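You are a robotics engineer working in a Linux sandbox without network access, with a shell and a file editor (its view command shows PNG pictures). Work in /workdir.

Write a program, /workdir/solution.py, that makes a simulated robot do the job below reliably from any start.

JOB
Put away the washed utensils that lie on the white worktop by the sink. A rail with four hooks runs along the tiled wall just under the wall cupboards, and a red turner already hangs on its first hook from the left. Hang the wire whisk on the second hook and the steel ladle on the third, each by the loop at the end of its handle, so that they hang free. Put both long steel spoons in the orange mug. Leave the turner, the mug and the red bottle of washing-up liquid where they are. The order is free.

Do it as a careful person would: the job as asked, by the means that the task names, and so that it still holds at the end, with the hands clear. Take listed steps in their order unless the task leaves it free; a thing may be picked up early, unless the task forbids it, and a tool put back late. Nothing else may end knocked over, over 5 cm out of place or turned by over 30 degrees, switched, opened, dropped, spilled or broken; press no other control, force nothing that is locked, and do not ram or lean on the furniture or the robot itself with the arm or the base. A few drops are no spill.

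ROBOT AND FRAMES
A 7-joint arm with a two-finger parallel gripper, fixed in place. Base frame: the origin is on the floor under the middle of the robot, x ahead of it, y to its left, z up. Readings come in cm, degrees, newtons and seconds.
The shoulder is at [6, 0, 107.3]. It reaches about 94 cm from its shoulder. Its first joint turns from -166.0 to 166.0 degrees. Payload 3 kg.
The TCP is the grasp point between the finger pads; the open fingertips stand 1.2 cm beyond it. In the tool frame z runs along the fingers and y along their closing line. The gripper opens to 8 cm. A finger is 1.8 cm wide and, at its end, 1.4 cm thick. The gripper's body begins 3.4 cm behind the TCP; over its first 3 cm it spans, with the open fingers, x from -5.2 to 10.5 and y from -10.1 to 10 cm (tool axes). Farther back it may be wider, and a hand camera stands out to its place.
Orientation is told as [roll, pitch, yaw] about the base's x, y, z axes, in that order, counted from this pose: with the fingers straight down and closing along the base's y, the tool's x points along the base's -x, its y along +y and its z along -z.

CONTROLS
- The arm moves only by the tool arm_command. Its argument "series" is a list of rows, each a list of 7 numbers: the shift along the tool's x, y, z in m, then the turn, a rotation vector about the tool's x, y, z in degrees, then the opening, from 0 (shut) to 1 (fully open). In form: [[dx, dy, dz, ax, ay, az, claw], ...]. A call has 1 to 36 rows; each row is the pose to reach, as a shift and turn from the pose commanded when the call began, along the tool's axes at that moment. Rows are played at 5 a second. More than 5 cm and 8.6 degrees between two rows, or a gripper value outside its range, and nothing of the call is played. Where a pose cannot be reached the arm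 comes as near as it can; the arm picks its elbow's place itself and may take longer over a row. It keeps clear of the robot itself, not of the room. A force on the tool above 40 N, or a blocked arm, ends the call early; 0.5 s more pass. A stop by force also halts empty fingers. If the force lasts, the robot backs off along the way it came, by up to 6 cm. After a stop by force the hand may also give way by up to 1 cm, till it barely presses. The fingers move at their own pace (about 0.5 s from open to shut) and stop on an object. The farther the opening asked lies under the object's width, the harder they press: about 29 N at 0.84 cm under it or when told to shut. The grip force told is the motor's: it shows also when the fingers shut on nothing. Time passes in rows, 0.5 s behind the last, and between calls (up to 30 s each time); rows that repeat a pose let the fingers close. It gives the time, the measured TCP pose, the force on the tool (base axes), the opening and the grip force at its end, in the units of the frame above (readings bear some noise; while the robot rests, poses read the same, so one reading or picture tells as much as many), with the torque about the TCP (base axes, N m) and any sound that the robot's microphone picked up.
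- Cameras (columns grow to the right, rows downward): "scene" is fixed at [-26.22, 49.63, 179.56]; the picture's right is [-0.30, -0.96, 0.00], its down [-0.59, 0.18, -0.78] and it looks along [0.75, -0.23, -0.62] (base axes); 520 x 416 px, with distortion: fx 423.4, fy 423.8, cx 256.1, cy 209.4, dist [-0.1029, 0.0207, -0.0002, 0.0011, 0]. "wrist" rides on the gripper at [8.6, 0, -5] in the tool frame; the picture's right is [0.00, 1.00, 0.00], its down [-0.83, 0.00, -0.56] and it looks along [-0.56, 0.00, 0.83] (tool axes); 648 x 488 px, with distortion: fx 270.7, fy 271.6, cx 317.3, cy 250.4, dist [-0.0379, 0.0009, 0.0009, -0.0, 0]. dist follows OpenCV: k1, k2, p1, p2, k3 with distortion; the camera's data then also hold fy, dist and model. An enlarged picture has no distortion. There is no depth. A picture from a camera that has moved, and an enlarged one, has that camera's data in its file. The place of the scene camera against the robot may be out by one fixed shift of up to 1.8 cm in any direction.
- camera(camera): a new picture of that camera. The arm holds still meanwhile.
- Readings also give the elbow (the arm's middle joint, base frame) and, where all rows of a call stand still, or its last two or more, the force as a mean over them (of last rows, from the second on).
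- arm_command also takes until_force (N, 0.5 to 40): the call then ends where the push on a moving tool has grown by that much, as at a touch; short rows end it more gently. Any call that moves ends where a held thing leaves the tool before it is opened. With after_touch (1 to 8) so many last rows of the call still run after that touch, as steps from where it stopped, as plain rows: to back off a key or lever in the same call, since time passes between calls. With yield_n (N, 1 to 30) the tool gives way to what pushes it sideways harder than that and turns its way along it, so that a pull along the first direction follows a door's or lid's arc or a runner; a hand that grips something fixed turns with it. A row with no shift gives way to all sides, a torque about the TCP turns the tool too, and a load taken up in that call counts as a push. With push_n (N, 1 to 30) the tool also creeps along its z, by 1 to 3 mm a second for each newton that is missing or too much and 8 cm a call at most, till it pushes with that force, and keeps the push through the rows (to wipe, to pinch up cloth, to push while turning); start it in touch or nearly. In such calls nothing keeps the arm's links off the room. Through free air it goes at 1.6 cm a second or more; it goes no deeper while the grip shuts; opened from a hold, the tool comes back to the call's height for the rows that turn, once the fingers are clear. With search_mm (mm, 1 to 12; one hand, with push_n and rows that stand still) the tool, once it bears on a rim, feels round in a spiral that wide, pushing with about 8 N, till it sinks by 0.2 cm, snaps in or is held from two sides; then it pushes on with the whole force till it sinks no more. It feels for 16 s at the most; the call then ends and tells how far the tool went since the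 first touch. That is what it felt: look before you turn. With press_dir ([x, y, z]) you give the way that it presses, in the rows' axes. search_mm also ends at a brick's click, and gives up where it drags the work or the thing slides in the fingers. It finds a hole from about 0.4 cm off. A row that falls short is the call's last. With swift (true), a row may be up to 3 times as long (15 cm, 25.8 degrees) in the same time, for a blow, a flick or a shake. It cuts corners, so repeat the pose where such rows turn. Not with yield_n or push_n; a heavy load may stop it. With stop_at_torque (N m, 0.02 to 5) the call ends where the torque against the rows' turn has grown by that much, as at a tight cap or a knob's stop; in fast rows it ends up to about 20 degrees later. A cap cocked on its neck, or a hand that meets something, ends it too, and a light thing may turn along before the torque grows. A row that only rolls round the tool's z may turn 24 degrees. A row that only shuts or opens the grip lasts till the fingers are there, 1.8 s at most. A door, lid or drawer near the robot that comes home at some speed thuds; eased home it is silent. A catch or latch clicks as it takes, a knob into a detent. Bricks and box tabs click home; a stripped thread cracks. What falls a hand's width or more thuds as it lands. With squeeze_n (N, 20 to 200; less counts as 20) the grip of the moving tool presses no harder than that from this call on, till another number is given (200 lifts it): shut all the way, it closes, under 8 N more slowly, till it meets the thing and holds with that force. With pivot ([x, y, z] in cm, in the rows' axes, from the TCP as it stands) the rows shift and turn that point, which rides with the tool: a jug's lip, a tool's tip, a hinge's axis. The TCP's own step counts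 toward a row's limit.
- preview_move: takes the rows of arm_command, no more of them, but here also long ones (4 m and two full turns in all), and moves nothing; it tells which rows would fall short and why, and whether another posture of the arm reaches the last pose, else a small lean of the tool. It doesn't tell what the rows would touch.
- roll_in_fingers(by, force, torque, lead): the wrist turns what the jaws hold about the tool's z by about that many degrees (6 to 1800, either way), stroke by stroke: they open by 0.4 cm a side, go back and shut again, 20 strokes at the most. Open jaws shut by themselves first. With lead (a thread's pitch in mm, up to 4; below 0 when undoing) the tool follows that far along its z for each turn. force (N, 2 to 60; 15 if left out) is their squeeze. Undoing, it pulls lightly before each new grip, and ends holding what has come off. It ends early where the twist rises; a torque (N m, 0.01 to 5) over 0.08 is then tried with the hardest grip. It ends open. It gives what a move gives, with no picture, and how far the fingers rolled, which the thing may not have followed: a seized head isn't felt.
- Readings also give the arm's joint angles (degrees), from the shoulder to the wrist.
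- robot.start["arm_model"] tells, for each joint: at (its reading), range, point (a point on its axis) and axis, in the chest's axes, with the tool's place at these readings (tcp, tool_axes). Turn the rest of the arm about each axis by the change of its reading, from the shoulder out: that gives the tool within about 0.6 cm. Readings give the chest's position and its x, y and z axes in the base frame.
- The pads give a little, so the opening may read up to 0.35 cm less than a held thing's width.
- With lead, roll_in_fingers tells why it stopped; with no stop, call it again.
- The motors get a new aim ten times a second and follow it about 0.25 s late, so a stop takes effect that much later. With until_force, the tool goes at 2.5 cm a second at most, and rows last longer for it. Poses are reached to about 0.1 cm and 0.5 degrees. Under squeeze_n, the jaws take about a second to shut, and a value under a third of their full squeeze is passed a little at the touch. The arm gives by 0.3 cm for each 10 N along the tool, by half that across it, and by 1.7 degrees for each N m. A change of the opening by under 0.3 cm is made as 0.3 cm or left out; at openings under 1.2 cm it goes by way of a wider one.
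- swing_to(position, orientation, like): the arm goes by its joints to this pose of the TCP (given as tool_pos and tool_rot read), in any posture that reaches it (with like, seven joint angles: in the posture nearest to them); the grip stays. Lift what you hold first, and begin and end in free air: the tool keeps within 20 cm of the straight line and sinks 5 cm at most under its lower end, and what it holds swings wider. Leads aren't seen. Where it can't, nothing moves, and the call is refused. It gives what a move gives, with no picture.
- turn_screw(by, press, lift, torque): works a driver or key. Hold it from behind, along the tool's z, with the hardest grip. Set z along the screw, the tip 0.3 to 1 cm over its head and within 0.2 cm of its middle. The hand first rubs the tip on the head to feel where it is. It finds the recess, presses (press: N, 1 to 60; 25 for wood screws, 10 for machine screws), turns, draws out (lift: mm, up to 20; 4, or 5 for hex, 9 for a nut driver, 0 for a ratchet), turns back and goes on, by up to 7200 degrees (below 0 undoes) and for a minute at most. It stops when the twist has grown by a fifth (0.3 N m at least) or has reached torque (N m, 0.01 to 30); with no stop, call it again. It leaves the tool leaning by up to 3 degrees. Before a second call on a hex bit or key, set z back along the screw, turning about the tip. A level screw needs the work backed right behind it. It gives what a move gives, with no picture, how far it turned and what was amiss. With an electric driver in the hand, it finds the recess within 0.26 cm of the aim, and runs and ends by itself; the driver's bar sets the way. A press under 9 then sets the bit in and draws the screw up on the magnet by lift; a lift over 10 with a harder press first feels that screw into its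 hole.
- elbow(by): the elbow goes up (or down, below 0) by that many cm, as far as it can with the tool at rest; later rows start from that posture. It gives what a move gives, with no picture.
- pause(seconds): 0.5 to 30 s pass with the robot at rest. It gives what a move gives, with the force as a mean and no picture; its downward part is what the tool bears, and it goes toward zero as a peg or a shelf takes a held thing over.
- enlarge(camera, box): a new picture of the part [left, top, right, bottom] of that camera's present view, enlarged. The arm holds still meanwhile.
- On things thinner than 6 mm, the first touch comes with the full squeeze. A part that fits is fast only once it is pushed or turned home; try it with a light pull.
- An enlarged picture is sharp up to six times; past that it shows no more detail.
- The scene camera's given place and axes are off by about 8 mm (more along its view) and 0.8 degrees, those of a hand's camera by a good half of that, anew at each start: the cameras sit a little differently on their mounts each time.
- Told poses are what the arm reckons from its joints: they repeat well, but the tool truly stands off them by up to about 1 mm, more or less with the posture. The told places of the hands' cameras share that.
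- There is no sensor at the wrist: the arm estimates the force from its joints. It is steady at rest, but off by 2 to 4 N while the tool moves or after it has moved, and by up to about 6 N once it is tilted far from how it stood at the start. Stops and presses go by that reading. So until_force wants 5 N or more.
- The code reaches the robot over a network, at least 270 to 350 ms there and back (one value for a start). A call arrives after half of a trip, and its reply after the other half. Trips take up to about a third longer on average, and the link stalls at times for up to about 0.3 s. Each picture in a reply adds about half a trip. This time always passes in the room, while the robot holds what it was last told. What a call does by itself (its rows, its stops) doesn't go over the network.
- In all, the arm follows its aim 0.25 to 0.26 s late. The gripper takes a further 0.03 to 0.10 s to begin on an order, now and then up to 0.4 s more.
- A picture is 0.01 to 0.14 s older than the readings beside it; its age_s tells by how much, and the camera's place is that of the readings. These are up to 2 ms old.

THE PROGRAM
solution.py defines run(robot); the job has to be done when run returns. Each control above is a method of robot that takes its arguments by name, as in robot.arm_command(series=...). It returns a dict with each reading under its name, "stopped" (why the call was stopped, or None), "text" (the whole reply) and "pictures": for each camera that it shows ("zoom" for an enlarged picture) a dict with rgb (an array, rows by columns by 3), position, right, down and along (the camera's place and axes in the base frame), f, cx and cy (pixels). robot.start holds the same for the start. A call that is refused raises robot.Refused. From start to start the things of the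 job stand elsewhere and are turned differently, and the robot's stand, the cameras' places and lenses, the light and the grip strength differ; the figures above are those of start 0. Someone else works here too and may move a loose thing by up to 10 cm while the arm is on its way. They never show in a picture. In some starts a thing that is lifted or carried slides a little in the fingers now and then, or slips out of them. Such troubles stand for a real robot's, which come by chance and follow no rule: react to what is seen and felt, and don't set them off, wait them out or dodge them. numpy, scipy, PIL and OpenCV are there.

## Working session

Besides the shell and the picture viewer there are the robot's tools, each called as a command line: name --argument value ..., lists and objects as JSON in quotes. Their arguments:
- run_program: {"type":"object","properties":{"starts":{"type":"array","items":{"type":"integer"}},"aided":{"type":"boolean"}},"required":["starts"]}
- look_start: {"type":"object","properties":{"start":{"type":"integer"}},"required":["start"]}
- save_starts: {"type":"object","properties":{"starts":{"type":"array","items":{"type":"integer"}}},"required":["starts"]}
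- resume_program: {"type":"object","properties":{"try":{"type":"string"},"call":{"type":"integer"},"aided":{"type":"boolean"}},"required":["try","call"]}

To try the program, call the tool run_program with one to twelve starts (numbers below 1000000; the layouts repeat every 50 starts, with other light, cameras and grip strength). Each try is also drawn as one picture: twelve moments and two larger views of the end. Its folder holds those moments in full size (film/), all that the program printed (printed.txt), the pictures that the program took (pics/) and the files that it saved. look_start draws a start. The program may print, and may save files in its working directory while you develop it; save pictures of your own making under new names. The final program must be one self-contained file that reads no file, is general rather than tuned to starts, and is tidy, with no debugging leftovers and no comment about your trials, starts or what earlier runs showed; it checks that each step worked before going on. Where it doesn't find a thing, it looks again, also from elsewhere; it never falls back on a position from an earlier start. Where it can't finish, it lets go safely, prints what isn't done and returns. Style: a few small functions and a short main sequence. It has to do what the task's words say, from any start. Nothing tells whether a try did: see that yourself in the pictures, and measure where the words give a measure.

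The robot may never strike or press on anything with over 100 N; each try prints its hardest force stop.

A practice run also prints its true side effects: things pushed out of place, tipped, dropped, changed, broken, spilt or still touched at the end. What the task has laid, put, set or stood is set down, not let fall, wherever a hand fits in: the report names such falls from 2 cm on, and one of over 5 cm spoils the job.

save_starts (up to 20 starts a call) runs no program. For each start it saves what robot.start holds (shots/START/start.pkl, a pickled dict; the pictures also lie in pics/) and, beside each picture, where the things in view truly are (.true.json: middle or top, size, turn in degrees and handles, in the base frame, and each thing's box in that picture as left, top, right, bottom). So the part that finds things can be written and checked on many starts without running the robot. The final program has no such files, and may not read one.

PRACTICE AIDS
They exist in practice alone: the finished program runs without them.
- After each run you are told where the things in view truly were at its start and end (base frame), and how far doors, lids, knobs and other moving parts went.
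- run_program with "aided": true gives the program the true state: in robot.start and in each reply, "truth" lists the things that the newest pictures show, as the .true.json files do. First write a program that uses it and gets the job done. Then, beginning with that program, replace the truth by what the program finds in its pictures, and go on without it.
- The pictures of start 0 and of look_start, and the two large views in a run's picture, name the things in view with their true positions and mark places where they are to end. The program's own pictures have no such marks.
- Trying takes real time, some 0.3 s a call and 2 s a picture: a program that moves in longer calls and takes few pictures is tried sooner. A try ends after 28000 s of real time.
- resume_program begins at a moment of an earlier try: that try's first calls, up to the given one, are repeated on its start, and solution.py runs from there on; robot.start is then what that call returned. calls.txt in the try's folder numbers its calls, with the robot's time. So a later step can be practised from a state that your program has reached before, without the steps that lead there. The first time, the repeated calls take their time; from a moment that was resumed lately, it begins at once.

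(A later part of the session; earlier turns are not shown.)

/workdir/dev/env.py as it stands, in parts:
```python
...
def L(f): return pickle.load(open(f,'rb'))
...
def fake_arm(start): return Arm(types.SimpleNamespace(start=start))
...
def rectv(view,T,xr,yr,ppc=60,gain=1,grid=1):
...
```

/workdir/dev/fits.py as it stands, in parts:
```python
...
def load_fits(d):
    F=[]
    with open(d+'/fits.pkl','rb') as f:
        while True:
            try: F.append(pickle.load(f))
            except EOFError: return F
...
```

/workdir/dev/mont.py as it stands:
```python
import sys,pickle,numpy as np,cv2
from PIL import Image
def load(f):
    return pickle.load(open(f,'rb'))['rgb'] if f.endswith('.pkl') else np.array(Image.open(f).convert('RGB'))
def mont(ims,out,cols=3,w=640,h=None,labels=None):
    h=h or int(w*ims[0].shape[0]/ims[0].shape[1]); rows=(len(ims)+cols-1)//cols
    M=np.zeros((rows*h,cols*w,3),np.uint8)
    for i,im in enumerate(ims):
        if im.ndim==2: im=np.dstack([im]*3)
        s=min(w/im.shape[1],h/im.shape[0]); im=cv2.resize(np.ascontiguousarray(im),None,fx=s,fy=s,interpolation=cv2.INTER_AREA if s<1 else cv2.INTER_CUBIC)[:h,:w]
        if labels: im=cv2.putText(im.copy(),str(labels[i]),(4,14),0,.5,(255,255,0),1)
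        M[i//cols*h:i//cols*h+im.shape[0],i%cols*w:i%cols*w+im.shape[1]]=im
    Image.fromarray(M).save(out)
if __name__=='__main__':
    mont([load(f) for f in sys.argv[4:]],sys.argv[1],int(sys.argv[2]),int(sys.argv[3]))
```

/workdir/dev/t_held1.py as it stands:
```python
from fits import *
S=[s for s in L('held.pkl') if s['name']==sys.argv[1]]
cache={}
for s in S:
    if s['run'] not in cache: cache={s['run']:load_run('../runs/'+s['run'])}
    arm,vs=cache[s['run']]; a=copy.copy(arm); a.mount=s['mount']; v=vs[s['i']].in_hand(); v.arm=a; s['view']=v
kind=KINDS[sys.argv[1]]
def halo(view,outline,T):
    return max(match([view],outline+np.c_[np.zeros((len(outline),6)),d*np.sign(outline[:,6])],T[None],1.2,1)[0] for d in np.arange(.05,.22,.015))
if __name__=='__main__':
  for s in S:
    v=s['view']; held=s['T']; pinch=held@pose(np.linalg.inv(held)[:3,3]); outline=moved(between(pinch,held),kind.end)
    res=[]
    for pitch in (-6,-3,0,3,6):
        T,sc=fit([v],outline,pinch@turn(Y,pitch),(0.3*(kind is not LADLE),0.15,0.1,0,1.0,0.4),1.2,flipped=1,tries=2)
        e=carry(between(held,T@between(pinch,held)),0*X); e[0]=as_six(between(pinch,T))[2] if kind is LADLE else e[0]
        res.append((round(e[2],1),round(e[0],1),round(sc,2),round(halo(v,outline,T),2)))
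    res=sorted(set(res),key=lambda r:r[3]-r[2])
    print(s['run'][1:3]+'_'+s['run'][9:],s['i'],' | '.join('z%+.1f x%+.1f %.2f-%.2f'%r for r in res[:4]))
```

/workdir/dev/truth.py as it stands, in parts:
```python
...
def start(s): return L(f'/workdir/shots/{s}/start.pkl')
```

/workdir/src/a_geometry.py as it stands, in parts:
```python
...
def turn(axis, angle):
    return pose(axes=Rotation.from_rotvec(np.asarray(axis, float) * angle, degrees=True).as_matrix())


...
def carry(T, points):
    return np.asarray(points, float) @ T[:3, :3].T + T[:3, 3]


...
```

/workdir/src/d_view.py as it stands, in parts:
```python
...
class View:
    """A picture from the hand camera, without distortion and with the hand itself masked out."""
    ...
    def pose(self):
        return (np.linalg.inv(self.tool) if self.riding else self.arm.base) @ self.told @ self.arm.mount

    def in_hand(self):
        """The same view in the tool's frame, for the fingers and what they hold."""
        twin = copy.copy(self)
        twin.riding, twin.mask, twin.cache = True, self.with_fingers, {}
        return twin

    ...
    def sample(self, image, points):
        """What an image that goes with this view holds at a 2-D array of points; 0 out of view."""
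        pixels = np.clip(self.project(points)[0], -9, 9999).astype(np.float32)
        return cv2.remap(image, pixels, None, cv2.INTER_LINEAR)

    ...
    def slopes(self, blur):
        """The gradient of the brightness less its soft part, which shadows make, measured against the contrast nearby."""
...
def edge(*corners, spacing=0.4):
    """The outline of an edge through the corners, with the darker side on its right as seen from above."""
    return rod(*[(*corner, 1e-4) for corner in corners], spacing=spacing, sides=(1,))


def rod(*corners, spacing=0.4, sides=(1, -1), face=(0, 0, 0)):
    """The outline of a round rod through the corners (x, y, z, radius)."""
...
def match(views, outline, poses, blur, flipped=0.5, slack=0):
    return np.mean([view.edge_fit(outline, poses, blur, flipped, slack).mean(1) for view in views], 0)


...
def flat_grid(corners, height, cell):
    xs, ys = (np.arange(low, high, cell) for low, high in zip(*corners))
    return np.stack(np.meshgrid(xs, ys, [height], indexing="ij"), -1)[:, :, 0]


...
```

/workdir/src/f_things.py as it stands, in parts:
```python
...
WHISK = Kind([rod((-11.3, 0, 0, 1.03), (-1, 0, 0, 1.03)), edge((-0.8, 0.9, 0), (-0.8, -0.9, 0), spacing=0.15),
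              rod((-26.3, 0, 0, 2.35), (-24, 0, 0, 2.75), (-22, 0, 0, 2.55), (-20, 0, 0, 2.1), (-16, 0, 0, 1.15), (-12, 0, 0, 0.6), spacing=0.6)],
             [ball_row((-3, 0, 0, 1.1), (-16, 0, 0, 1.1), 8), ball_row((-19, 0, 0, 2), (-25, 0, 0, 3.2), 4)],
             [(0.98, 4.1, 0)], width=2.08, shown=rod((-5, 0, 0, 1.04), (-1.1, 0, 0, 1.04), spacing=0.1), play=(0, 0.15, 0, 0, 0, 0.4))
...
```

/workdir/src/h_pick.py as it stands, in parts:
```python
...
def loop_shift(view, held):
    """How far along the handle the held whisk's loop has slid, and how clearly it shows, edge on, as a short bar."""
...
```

```bash
cd /workdir/dev; cat t_v.py; cat fits.py; grep -v "TRUE moved" ../runs/039_start135/log.txt | cut -c1-170 | sed -n 1,90p; ./py t_v.py 3 600 039_135:v18,v39,v40,v41,v42,v43
```

```text
from fits import *
# usage: cols width run:spec ...   spec = vN (view) or N (fit on view N, last one)
ims=[];lab=[];cache={}
for a in sys.argv[3:]:
    r,specs=a.split(':'); d=glob.glob('../runs/'+r.replace('_','_start'))[0]
    if d not in cache: cache[d]=(*load_run(d),load_fits(d))
    arm,vs,F=cache[d]
    for sp in specs.split(','):
        if sp[0]=='v': ims.append(np.uint8(np.clip(vs[int(sp[1:])].rgb,0,255))); lab.append(r+' '+sp); continue
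        i=int(sp.rstrip('c')); f=[f for f in F if i in f['ids']][-1]
        ims.append(overlay(arm,vs,f,i,30*(sp[-1]=='c'))); lab.append('%s %s v%d %.2f'%(r,f['by'],i,f['score']))
mont(ims,'/workdir/v/a.png',int(sys.argv[1]),int(sys.argv[2]),int(int(sys.argv[2])*.753),labels=lab)
from env import *
def load_fits(d):
    F=[]
    with open(d+'/fits.pkl','rb') as f:
        while True:
            try: F.append(pickle.load(f))
            except EOFError: return F
def overlay(arm,vs,f,i,crop=None):
    arm.base,arm.mount=f['base'],f['mount']; v=vs[i].in_hand() if f['riding'] else vs[i]
    im=draw(v,f['outline'],f['start'],col=(255,0,0),rad=.7); im=draw(v,f['outline'],f['T'],im,rad=.9)
    if crop:
        p=v.project(carry(f['T'],f['outline'][:,:3]))[0]; lo=np.clip(p.min(0)-crop,0,None).astype(int); hi=(p.max(0)+crop).astype(int)
        if (hi>lo+5).all() and lo[0]<im.shape[1]-5 and lo[1]<im.shape[0]-5: im=im[lo[1]:hi[1],lo[0]:hi[0]]
    return im
if __name__=='__main__':
    d=sys.argv[1]; arm,vs=load_run(d); F=load_fits(d)
    if len(sys.argv)==2:
        for k,f in enumerate(F):
            if len(f['ids'])>1 or f['by'] not in('settle','refine_kitchen') or f['ids'][0]>3: print(k,f['by'],f['ids'],'%.2f'%f['score'],as_six(between(f['start'],f['T'])))
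    else:
        ims=[];lab=[]
        for a in sys.argv[4:]:
            if a[0]=='v': ims.append(vs[int(a[1:])].rgb); lab.append(a+' '+vs[int(a[1:])].tag); continue
            k=int(a.rstrip('c')); f=F[k]
            for i in f['ids']: ims.append(overlay(arm,vs,f,i,30*(a[-1]=='c'))); lab.append('%d %s v%d %.2f'%(k,f['by'],i,f['score']))
        mont(ims,'/workdir/v/a.png',int(sys.argv[2]),int(sys.argv[3]),int(int(sys.argv[3])*.753),labels=lab)
[0/5] kitchen 0.76 0.49 [50.16 64.83  0.    0.    0.   45.11]
[22/71] spot mug 0.65 [-43.54 -69.02] -46.85
[22/96] spot ladle 0.62 [-22.26 -24.44] -0.50
[22/114] spot first spoon 0.78 [-33.23 -56.84] -91.96
[22/131] spot second spoon 0.73 [-51.11 -35.64] 90.84
[22/149] spot whisk 0.55 [-46.69 -14.23] -177.62
[22/162] spot whisk 0.55 [-46.69 -14.23] -177.61
[100/334] hook whisk 0.92 [ -0.17  -0.03 142.49] [5, 6]
[113/362] close whisk 0.56 [ 0.67  0.72  0.05 -0.08  0.    1.16] 0.00 7
[128/396] close whisk 0.71 [-0.39 -0.79 -0.03  0.11  0.   -1.59] 0.00 9
[128/399] loop 0.55 [-46.97 -14.27  92.16] 16.73 [8, 10]
[142/429] close whisk 0.68 [  0.33   0.46  -0.3  -16.81  -0.26   1.19] 0.00 11
[147/441] close whisk 0.60 [ -0.    -0.03   0.01 -16.71  -0.03  -0.2 ] 0.00 12
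[151/448] down [ 0.02  0.03 -0.06 -0.02 -0.   -0.07] [0.5, 0.3, 5.1] None
[154/456] grip 1.95 30.90
[156/461]    TRUE in hand pick [-4.64 -0.15 -2.12  2.4  -0.02  2.01] 
[158/470] held whisk 0.70 [-0.    0.38 -0.   -0.    0.   -0.43] 1.95 13
[158/470] bar -0.20 0.59
[158/471] plan 6 [array([-91., -40.,   5.]), array([-58., -81., -15.])] [  48.36   -1.81   16.38  109.8  -119.19   67.76 -137.33]
[176/534] held whisk 0.71 [ 0.   -0.27  0.    0.   -0.   -0.51] 1.94 14
[176/534] bar -0.04 0.46
[181/548]    TRUE in hand thread_whisk [-4.44  0.01 -1.91  2.49  0.03  2.29] [0.2  0.16 0.21 0.08 0.04 0.28]
[183/557] hook again 0.67 [ 0.19 -0.27 -0.05] [15, 16, 17]
[183/562] held whisk 0.81 [ 0.   -0.1  -0.   -0.    0.    0.27] 1.92 18
[183/562] bar 0.40 0.30
[183/562] FAILED the whisk has shifted in the fingers
[186/568] lay down whisk [-12.   -14.    91.98   0.     4.1    0.  ]
[191/585]    TRUE in hand lay_down [-4.51 -0.03 -1.53  2.5  -0.01  2.49] [-0.08 -0.05  0.38  0.01 -0.04  0.21]
[208/640]    TRUE in hand lay_down [-4.45  0.33 -1.62  2.49  0.2   2.56] [ 0.07  0.37 -0.09 -0.    0.22  0.06]
[225/683] hangs whisk 0.11 19
[238/713] hangs whisk 0.11 20
[267/793] spot mug 0.58 [-43.75 -68.9 ] -48.35
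[267/800] spot ladle 0.82 [-22.19 -24.18] 0.13
[267/806] spot first spoon 0.83 [-33.03 -57.01] -91.16
[267/812] spot second spoon 0.74 [-51.64 -35.65] 91.74
[267/818] spot whisk 0.54 [-11.17 -14.29] 0.75
[267/825] spot mug 0.58 [-43.75 -68.89] -48.31
[267/831] spot whisk 0.55 [-10.84 -14.27] 1.03
[344/978] hook whisk 0.82 [  0.08  -0.13 142.48] [26, 27]
[357/1004] close whisk 0.92 [-0.09 -0.   -0.01 -0.    0.    0.01] 0.00 28
[371/1031] close whisk 0.62 [-0.46  0.03 -0.03 -0.01 -0.    0.14] 0.00 30
[371/1035] loop 0.44 [-11.31 -14.39  92.24] -163.21 [29, 31]
[396/1085] close whisk 0.83 [  0.12   0.19  -0.32 -16.77  -0.18  -0.34] 0.00 32
[402/1096] close whisk 0.75 [ -0.    -0.03   0.01 -16.78  -0.03  -0.22] 0.00 33
[406/1102] down [ 0.02 -0.06 -0.03  0.16 -0.22 -0.11] [0.5, 0.5, 1.7] None
[408/1108] grip 1.95 30.50
[410/1111]    TRUE in hand pick [-4.78 -0.12 -1.46  2.7   0.    1.59] 
[412/1119] held whisk 0.92 [ 0.    0.47 -0.    0.   -0.   -0.1 ] 1.95 34
[412/1119] bar -0.02 0.60
[412/1131] plan 175 [array([-86., -51.,  16.]), array([-60., -90., -10.])] [ -61.62    5.73  122.97  109.7  -126.73   58.85 -132.15]
[438/1192]    TRUE in hand come_to_hook [-4.77  0.   -1.17  2.78 -0.01  1.9 ] [ 0.01  0.12  0.29  0.08 -0.01  0.31]
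[442/1202] held whisk 0.77 [ 0.   -0.32  0.   -0.   -0.   -0.01] 1.90 35
[442/1202] bar 0.04 0.49
[448/1221] hook again 0.75 [ 0.13 -0.24 -0.19] [36, 37, 38]
[448/1225] held whisk 0.95 [ 0.   -0.09  0.    0.    0.    0.27] 1.90 39
[448/1225] bar -0.08 0.41
[455/1236] lowered 0 [-1.57  0.02  1.55] [-1.7, 0.0, 9.7] None
[458/1245] tug [-2.24 -0.82  0.65] [-1.4, 1.6, 1.2] None
[460/1251] held whisk 0.57 [ 0.   -0.13  0.    0.    0.   -0.67] 1.92 40
[460/1251] bar 1.14 0.32
[465/1262] lowered 0.30 [-1.14 -0.06  1.04] [-0.7, -0.5, 1.3] None
[469/1271] tug [-2.04 -0.94  0.54] [-1.7, 0.8, -0.7] None
[470/1277] held whisk 0.82 [ 0.    0.07  0.   -0.   -0.   -0.45] 1.91 41
[470/1277] bar -2.62 0.41
[472/1281]    TRUE in hand thread_whisk [-4.48 -0.14 -1.48  2.72  0.03  2.18] [ 0.3  -0.14 -0.31 -0.06  0.05  0.28]
[475/1290] lowered -0.30 [-1.66  0.18  1.  ] [-1.9, -0.3, 2.6] None
[479/1298] tug [-2.54 -0.62  0.52] [-0.6, 2.6, 0.3] None
[481/1304] held whisk 0.67 [ 0.    0.07 -0.   -0.    0.   -0.69] 1.91 42
[481/1304] bar 1.66 0.32
[486/1315] lowered 0.60 [-0.86 -0.27  1.03] [-2.5, 1.0, 1.8] None
[489/1324]    TRUE in hand thread_whisk [-4.27  0.04 -1.6   2.75  0.06  2.54] [ 0.21  0.17 -0.12  0.03  0.02  0.36]
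[489/1324] tug [-1.73 -1.13  0.61] [-1.7, 1.5, 1.1] None
[491/1330] held whisk 0.80 [-0.    0.01 -0.   -0.    0.    0.28] 1.90 43
[491/1330] bar -2.46 0.33
[496/1341]    TRUE in hand thread_whisk [-4.11 -0.29 -2.25  2.29  0.15  2.85] [ 0.16 -0.33 -0.65 -0.47  0.09  0.31]
[496/1341] lowered -0.60 [-1.87  0.28  1.07] [-1.6, 0.3, 1.6] None
[500/1351] tug [-2.78 -0.51  0.56] [-1.0, 1.4, 1.7] None
[501/1357] held whisk 0.58 [ 0.   -0.25  0.    0.   -0.   -0.5 ] 1.92 44
[501/1357] bar 1.66 0.40
[506/1368] lowered 0.90 [-0.67 -0.38  1.03] [-1.2, -0.8, 2.1] None
[510/1378] tug [-1.47 -1.26  0.57] [-1.0, 2.3, 0.8] None
[512/1384] held whisk 0.63 [-0.    0.08  0.   -0.   -0.   -0.75] 1.92 45
[512/1384] bar -2.46 0.33
[517/1397] lowered -0.90 [-2.19  0.46  1.02] [-1.6, 0.3, 1.2] None
[520/1405] tug [-3.04 -0.36  0.58] [-2.3, 0.6, 0.7] None
[522/1411] held whisk 0.70 [ 0.    0.11 -0.    0.   -0.   -0.5 ] 1.91 46
[522/1411] bar 1.66 0.29
[522/1411] FAILED the whisk has shifted in the fingers
[524/1417] lay down whisk [-12.   -14.    91.98   0.     4.1    0.  ]
[530/1432]    TRUE in hand lay_down [-3.96 -0.04 -2.22  2.21  0.03  3.16] [ 0.14  0.26  0.03 -0.08 -0.12  0.31]
```

View /workdir/v/a.png

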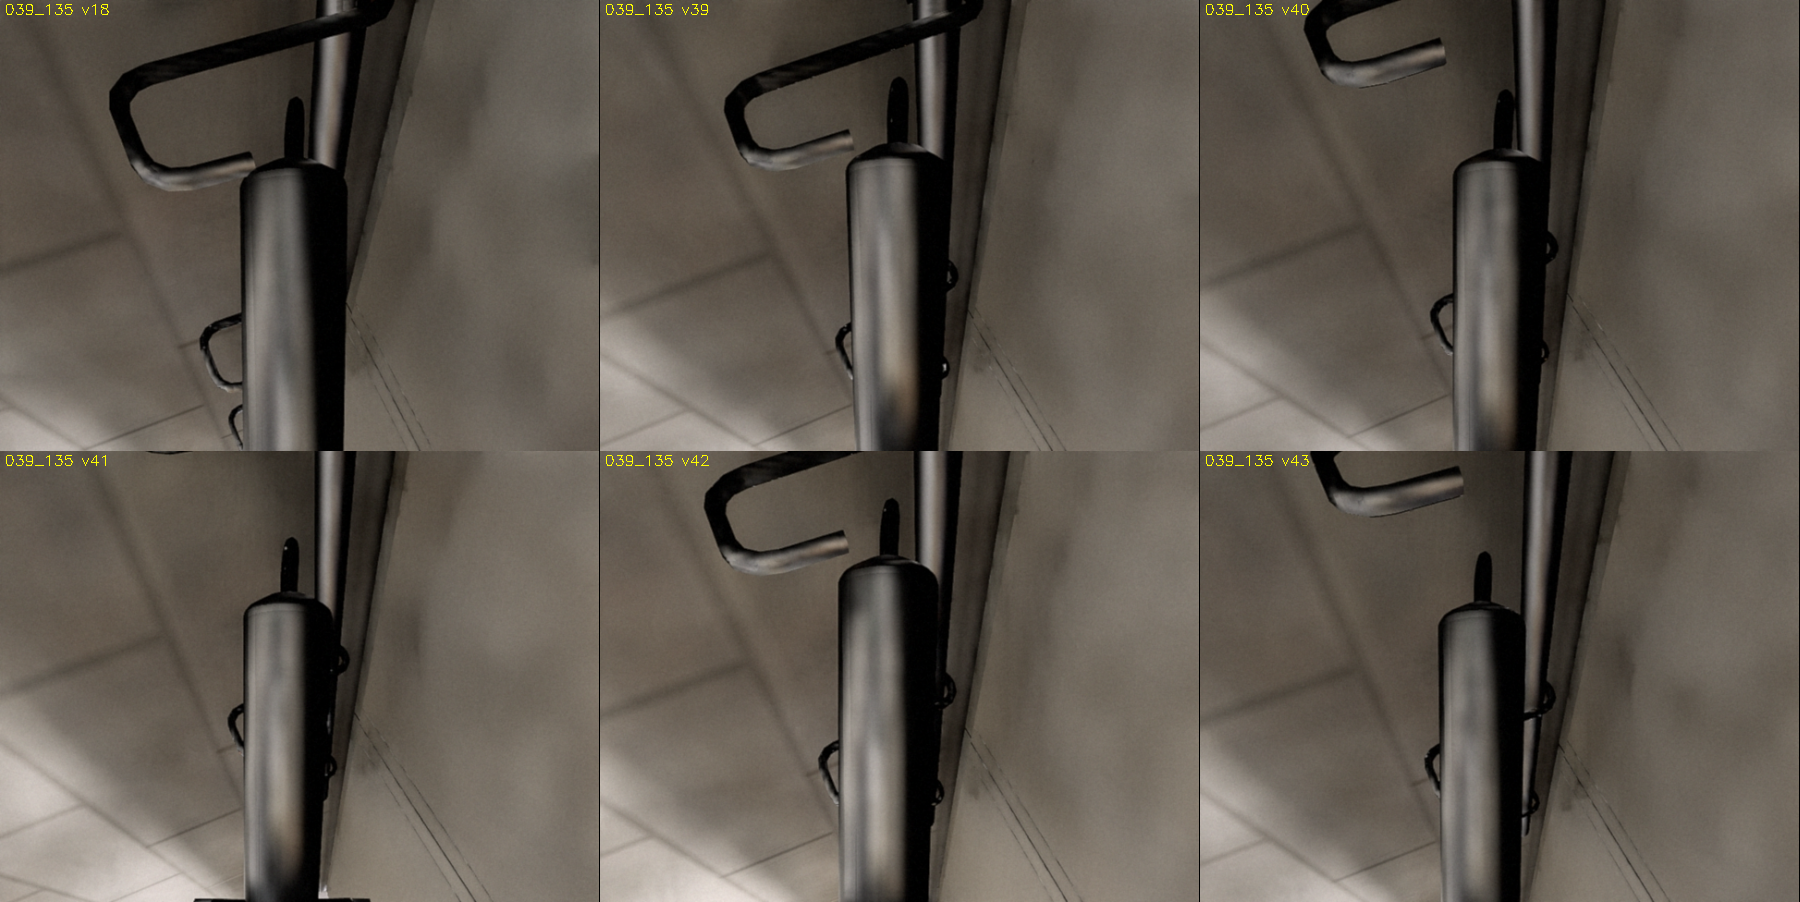

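```bash
cd /workdir/dev; ls -t | head -40; cat env.py; ls ../runs | tail -70 | tr '\n' ' '; grep -l loop_shift *.py
```

```text
t_v.py
env.py
py
dbg.py
dry.py
drop.py
t_r125.py
drop2.py
press.py
t_tilt.py
lastP.pkl
t_close2.py
t_spot2.py
ladset.py
t_close.py
mkset.py
t_patch.py
t_spot.py
t_prof.py
t_k4.py
t_k3.py
t_k2.py
t_roll.py
t_carry.py
t_sink.py
t_lad3.py
t_lad2.py
t_end.py
t_along.py
t_lad.py
t_calls.py
t_17.py
ed.py
t_23.py
t_lay2.py
scenes.pkl
t_held4.py
t_held3.py
t_held2.py
t_base.py
import sys,glob,pickle,json,time,types
sys.path.insert(0,'/workdir/dev')
from mont import mont
for _f in sorted(glob.glob('/workdir/src/[a-y]_*.py')): exec(compile(open(_f).read(),_f,'exec'))
np.set_printoptions(precision=2,suppress=True,linewidth=200)
def L(f): return pickle.load(open(f,'rb'))
def things0(s):
    T={}
    for c in ('scene','wrist'):
        for t in json.load(open(f'/workdir/shots/{s}/pics/000_{c}.true.json'))['things']:
            T[(t['name'],tuple(t.get('centre',[0])))]=t
    return list(T.values())
def true_kitchen(ts):
    for t in ts:
        if 'hook' in t['name'] and 'top' in t:
            K=pose((*t['top'][:2],0))@turn(Z,t['yaw']+90)
            return K@pose(10*Y) if 'third' in t['name'] else K
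def fake_arm(start): return Arm(types.SimpleNamespace(start=start))
def draw(view,outline,T,im=None,col=(0,255,0),rad=1):
    im=np.clip(view.rgb,0,255).astype(np.uint8) if im is None else im
    P=carry(T,outline[:,:3]); t=outline[:,3:6]@T[:3,:3].T
    P=P+unit(np.cross(t,P-view.pose[:3,3]))*outline[:,6:7]
    for p in view.project(P)[0]:
        if np.abs(p).max()<3000: cv2.circle(im,(int(p[0]*16),int(p[1]*16)),int(rad*16),col,-1,cv2.LINE_AA,4)
    return im
def load_run(d):
    arm=fake_arm(L(d+'/start.pkl')); vs=[]
    for f in sorted(glob.glob(d+'/view*.pkl')):
        r=L(f); p=r['pic']; p['rgb']=cv2.imdecode(p['rgb'],1); arm.reading=r['reading']; arm.base=r['base']; arm.mount=r['mount']
        v=View(arm,p); v.tag=r['tag']; v.reading=r['reading']; v.base0=r['base']; v.mount0=r['mount']; vs.append(v)
    return arm,vs
def rectv(view,T,xr,yr,ppc=60,gain=1,grid=1):
    xs=np.arange(xr[0],xr[1],1/ppc); ys=np.arange(yr[1],yr[0],-1/ppc)
    P=carry(T,np.stack([*np.meshgrid(xs,ys),np.zeros((len(ys),len(xs)))],-1))
    im=np.clip(view.sample(view.rgb,P)*float(gain),0,255).astype(np.uint8); ov=im.copy()
    if grid:
      for x in np.arange(np.ceil(xr[0]/grid)*grid,xr[1],grid):
        A=int(round((x-xr[0])*ppc)); cv2.line(ov,(A,0),(A,im.shape[0]),(0,255,255),1)
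        for o in (im,ov): cv2.putText(o,'%g'%x,(A+2,12),0,.4,(255,0,0),1)
      for y in np.arange(np.ceil(yr[0]/grid)*grid,yr[1],grid):
        B=int(round((yr[1]-y)*ppc)); cv2.line(ov,(0,B),(im.shape[1],B),(0,255,255),1)
        for o in (im,ov): cv2.putText(o,'%g'%y,(2,B-2),0,.4,(255,0,0),1)
    return cv2.addWeighted(im,.7,ov,.3,0)
def note(*a): print(*a)
def view_ids(v): return ''
013_start3 013_start5 014_start16 014_start4 014_start6 015_start16 015_start18 015_start6 016_start16 017_start16 018_start16 019_start16 020_start16 021_start10 021_start16 021_start18 021_start6 022_start10 022_start16 022_start24 023_start19 024_start19 025_start13 025_start4 025_start9 026_start50 026_start52 026_start55 026_start61 026_start62 026_start64 027_start64 028_start50 029_start50 030_start50 031_start55 031_start64 031_start68 031_start72 031_start73 031_start76 032_start51 032_start53 032_start54 032_start56 032_start57 032_start58 032_start59 032_start60 033_start66 033_start67 034_start67 035_start67 036_start69 036_start70 037_start67 038_start100 038_start103 038_start106 038_start109 038_start112 038_start115 039_start112 039_start127 039_start129 039_start131 039_start133 039_start135 039_start137 039_start139 t_held4.py
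```

```bash
cd /workdir/dev; cat t_held4.py; cat > mkbar.py <<'E'
from fits import *
S=[]
for d in sorted(glob.glob('../runs/0[23]*')):
    if int(d.split('/')[-1][:3])<26: continue
    try: F=load_fits(d)
    except Exception as e: continue
    F=[f for f in F if f['by']=='see_held' and len(f['outline'])>60 and abs(f['outline'][0,6])>.9]
    if not F: continue
    st=L(d+'/start.pkl')
    for f in F:
        r=L(d+'/view%03d.pkl'%f['ids'][0])
        S.append(dict(run=d.split('/')[-1],i=f['ids'][0],start={k:v for k,v in st.items() if k not in('arm_model','truth','text')},r=r,f=f))
for s in S: s['start']['pictures']['wrist']['rgb']=np.zeros((488,648,0),np.uint8)
pickle.dump(S,open('barset.pkl','wb')); print(len(S), collections.Counter(s['run'] for s in S))
E
./py mkbar.py
```

```text
from t_held1 import *
ims=[];lab=[]
for s in S:
    v=s['view']; T=s['T']; v.cache={}
    sh,sc=loop_shift(v,T)
    r=[loop_shift(v,T@pose(d*X))[0]+d for d in (-1,1)]
    print(s['run'][1:3]+'_'+s['run'][9:],s['i'],'%.2f %.2f'%(sh,sc),np.round(r,2),v.shows(carry(T,[(.6,0,.17)])))
    T=T@pose(sh*X)
    im=draw(v,WHISK_LOOP[WHISK_LOOP[:,0]>-0.7][::3],T,col=(255,0,0),rad=.6)
    c=v.project(T[:3,3])[0].astype(int); im=cv2.copyMakeBorder(im,200,200,200,200,0)[c[1]+200-70:c[1]+200+150,c[0]+200-105:c[0]+200+105]
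    ims.append(im); lab.append('%s %d %.2f'%(s['run'][1:3]+'_'+s['run'][9:],s['i'],sc))
mont(ims,'/workdir/v/a.png',9,210,220,labels=lab)
131 Counter({'039_start135': 16, '026_start55': 10, '032_start58': 5, '039_start127': 5, '039_start139': 5, '026_start52': 4, '026_start50': 3, '026_start61': 3, '026_start62': 3, '026_start64': 3, '031_start55': 3, '031_start64': 3, '031_start68': 3, '031_start72': 3, '031_start73': 3, '031_start76': 3, '032_start51': 3, '032_start54': 3, '032_start56': 3, '032_start57': 3, '032_start59': 3, '032_start60': 3, '036_start69': 3, '036_start70': 3, '038_start100': 3, '038_start103': 3, '038_start106': 3, '038_start109': 3, '038_start115': 3, '039_start112': 3, '039_start129': 3, '039_start131': 3, '039_start133': 3, '039_start137': 3, '038_start112': 2})
```

```bash
cd /workdir/dev; cat > t_bar.py <<'E'
from fits import *
def barset():
    S=L('barset.pkl')
    for s in S:
        st=s['start']; arm=fake_arm(st); r=s['r']; p=dict(r['pic']); p['rgb']=cv2.imdecode(p['rgb'],1)
        arm.reading=r['reading']; arm.base=s['f']['base']; arm.mount=s['f']['mount']
        s['view']=View(arm,p).in_hand(); f=s['f']
        o=f['outline']; k=o[:,0].max()
        s['T']=f['T']@pose((k-WHISK.shown[:,0].max())*X+o[:,1].mean()*Y+o[:,2].mean()*Z)
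        s['name']=s['run'][1:3]+'_'+s['run'][9:]+' %d'%s['i']
    return S
if __name__=='__main__':
    S=barset(); ims=[];lab=[]
    for s in S[::2]:
        sh,sc=loop_shift(s['view'],s['T'])
        im=rectv(s['view'],s['T']@pose(sh*X)@turn(Z,-90),(-1.6,1.6),(-2.4,1.4),50,gain=1.5,grid=0)
        ims.append(im); lab.append(s['name']+' %.2f'%sc)
    mont(ims,'/workdir/v/a.png',11,160,190,labels=lab)
E
./py t_bar.py
```

```text
(no output)
```

View /workdir/v/a.png

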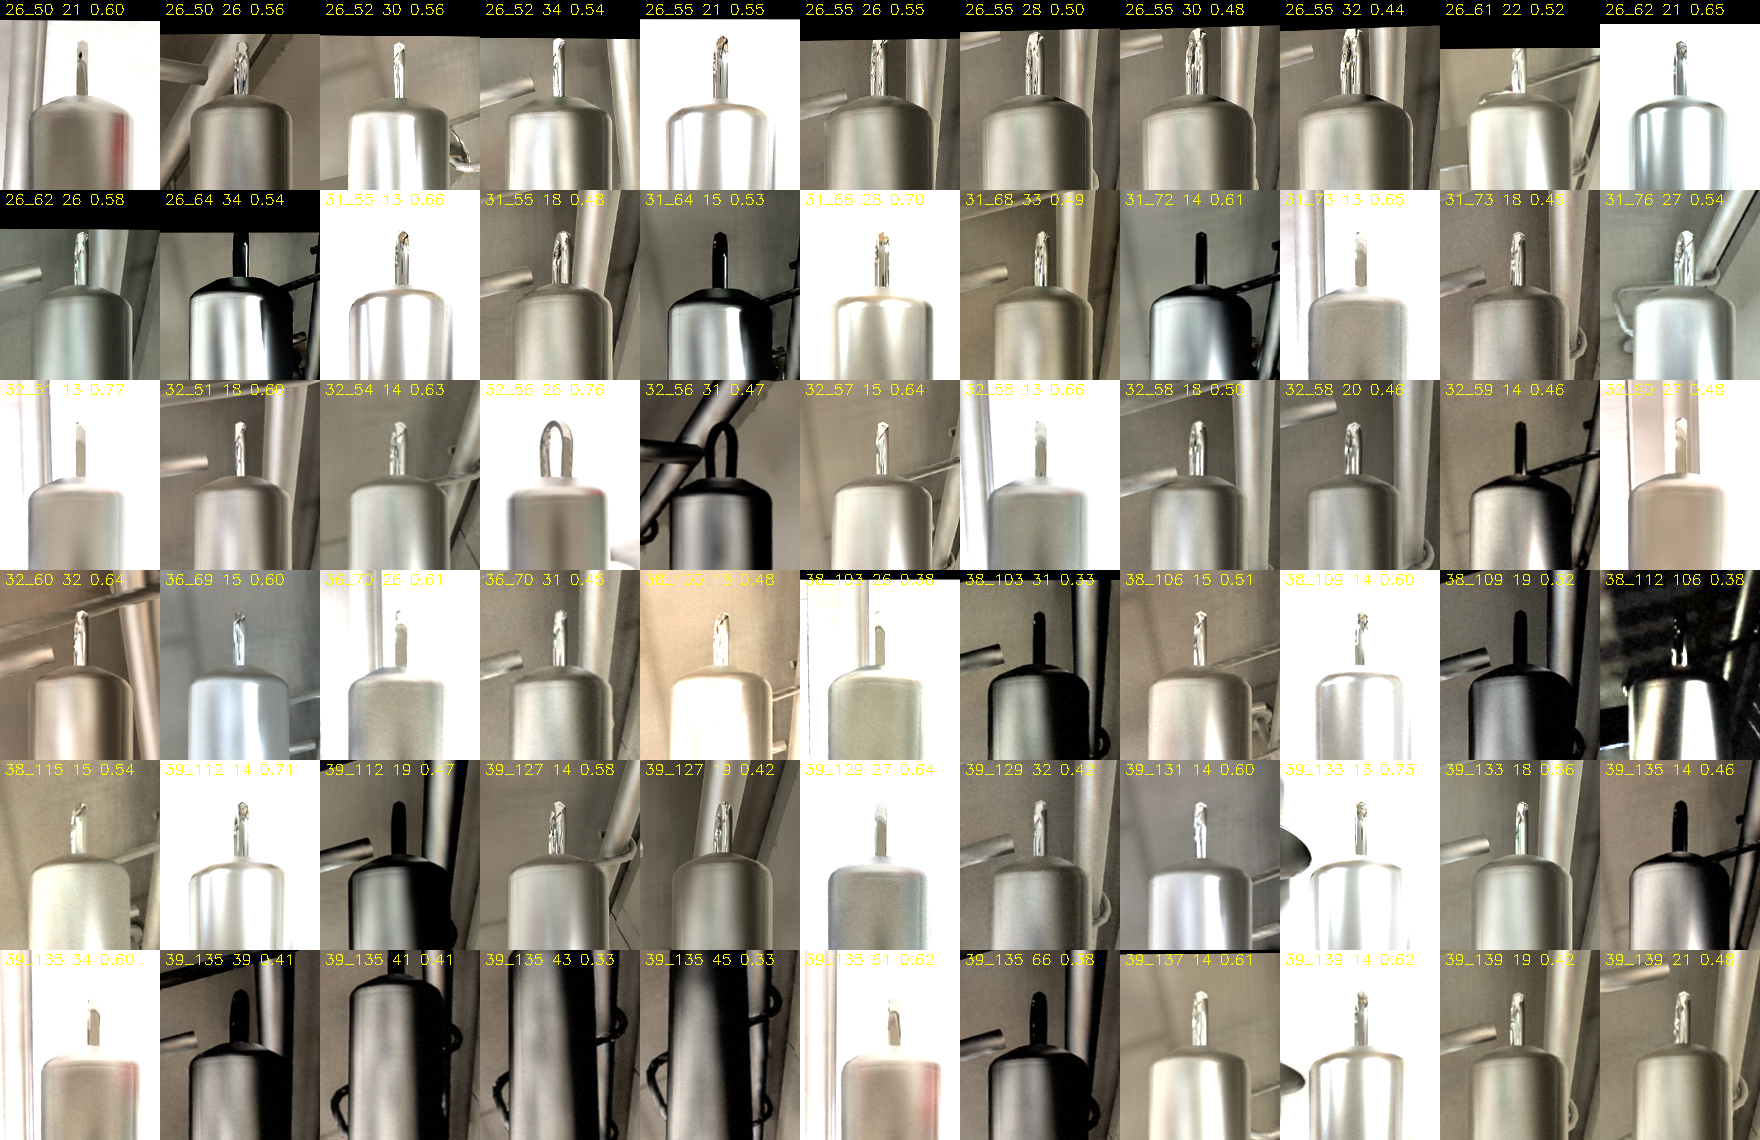

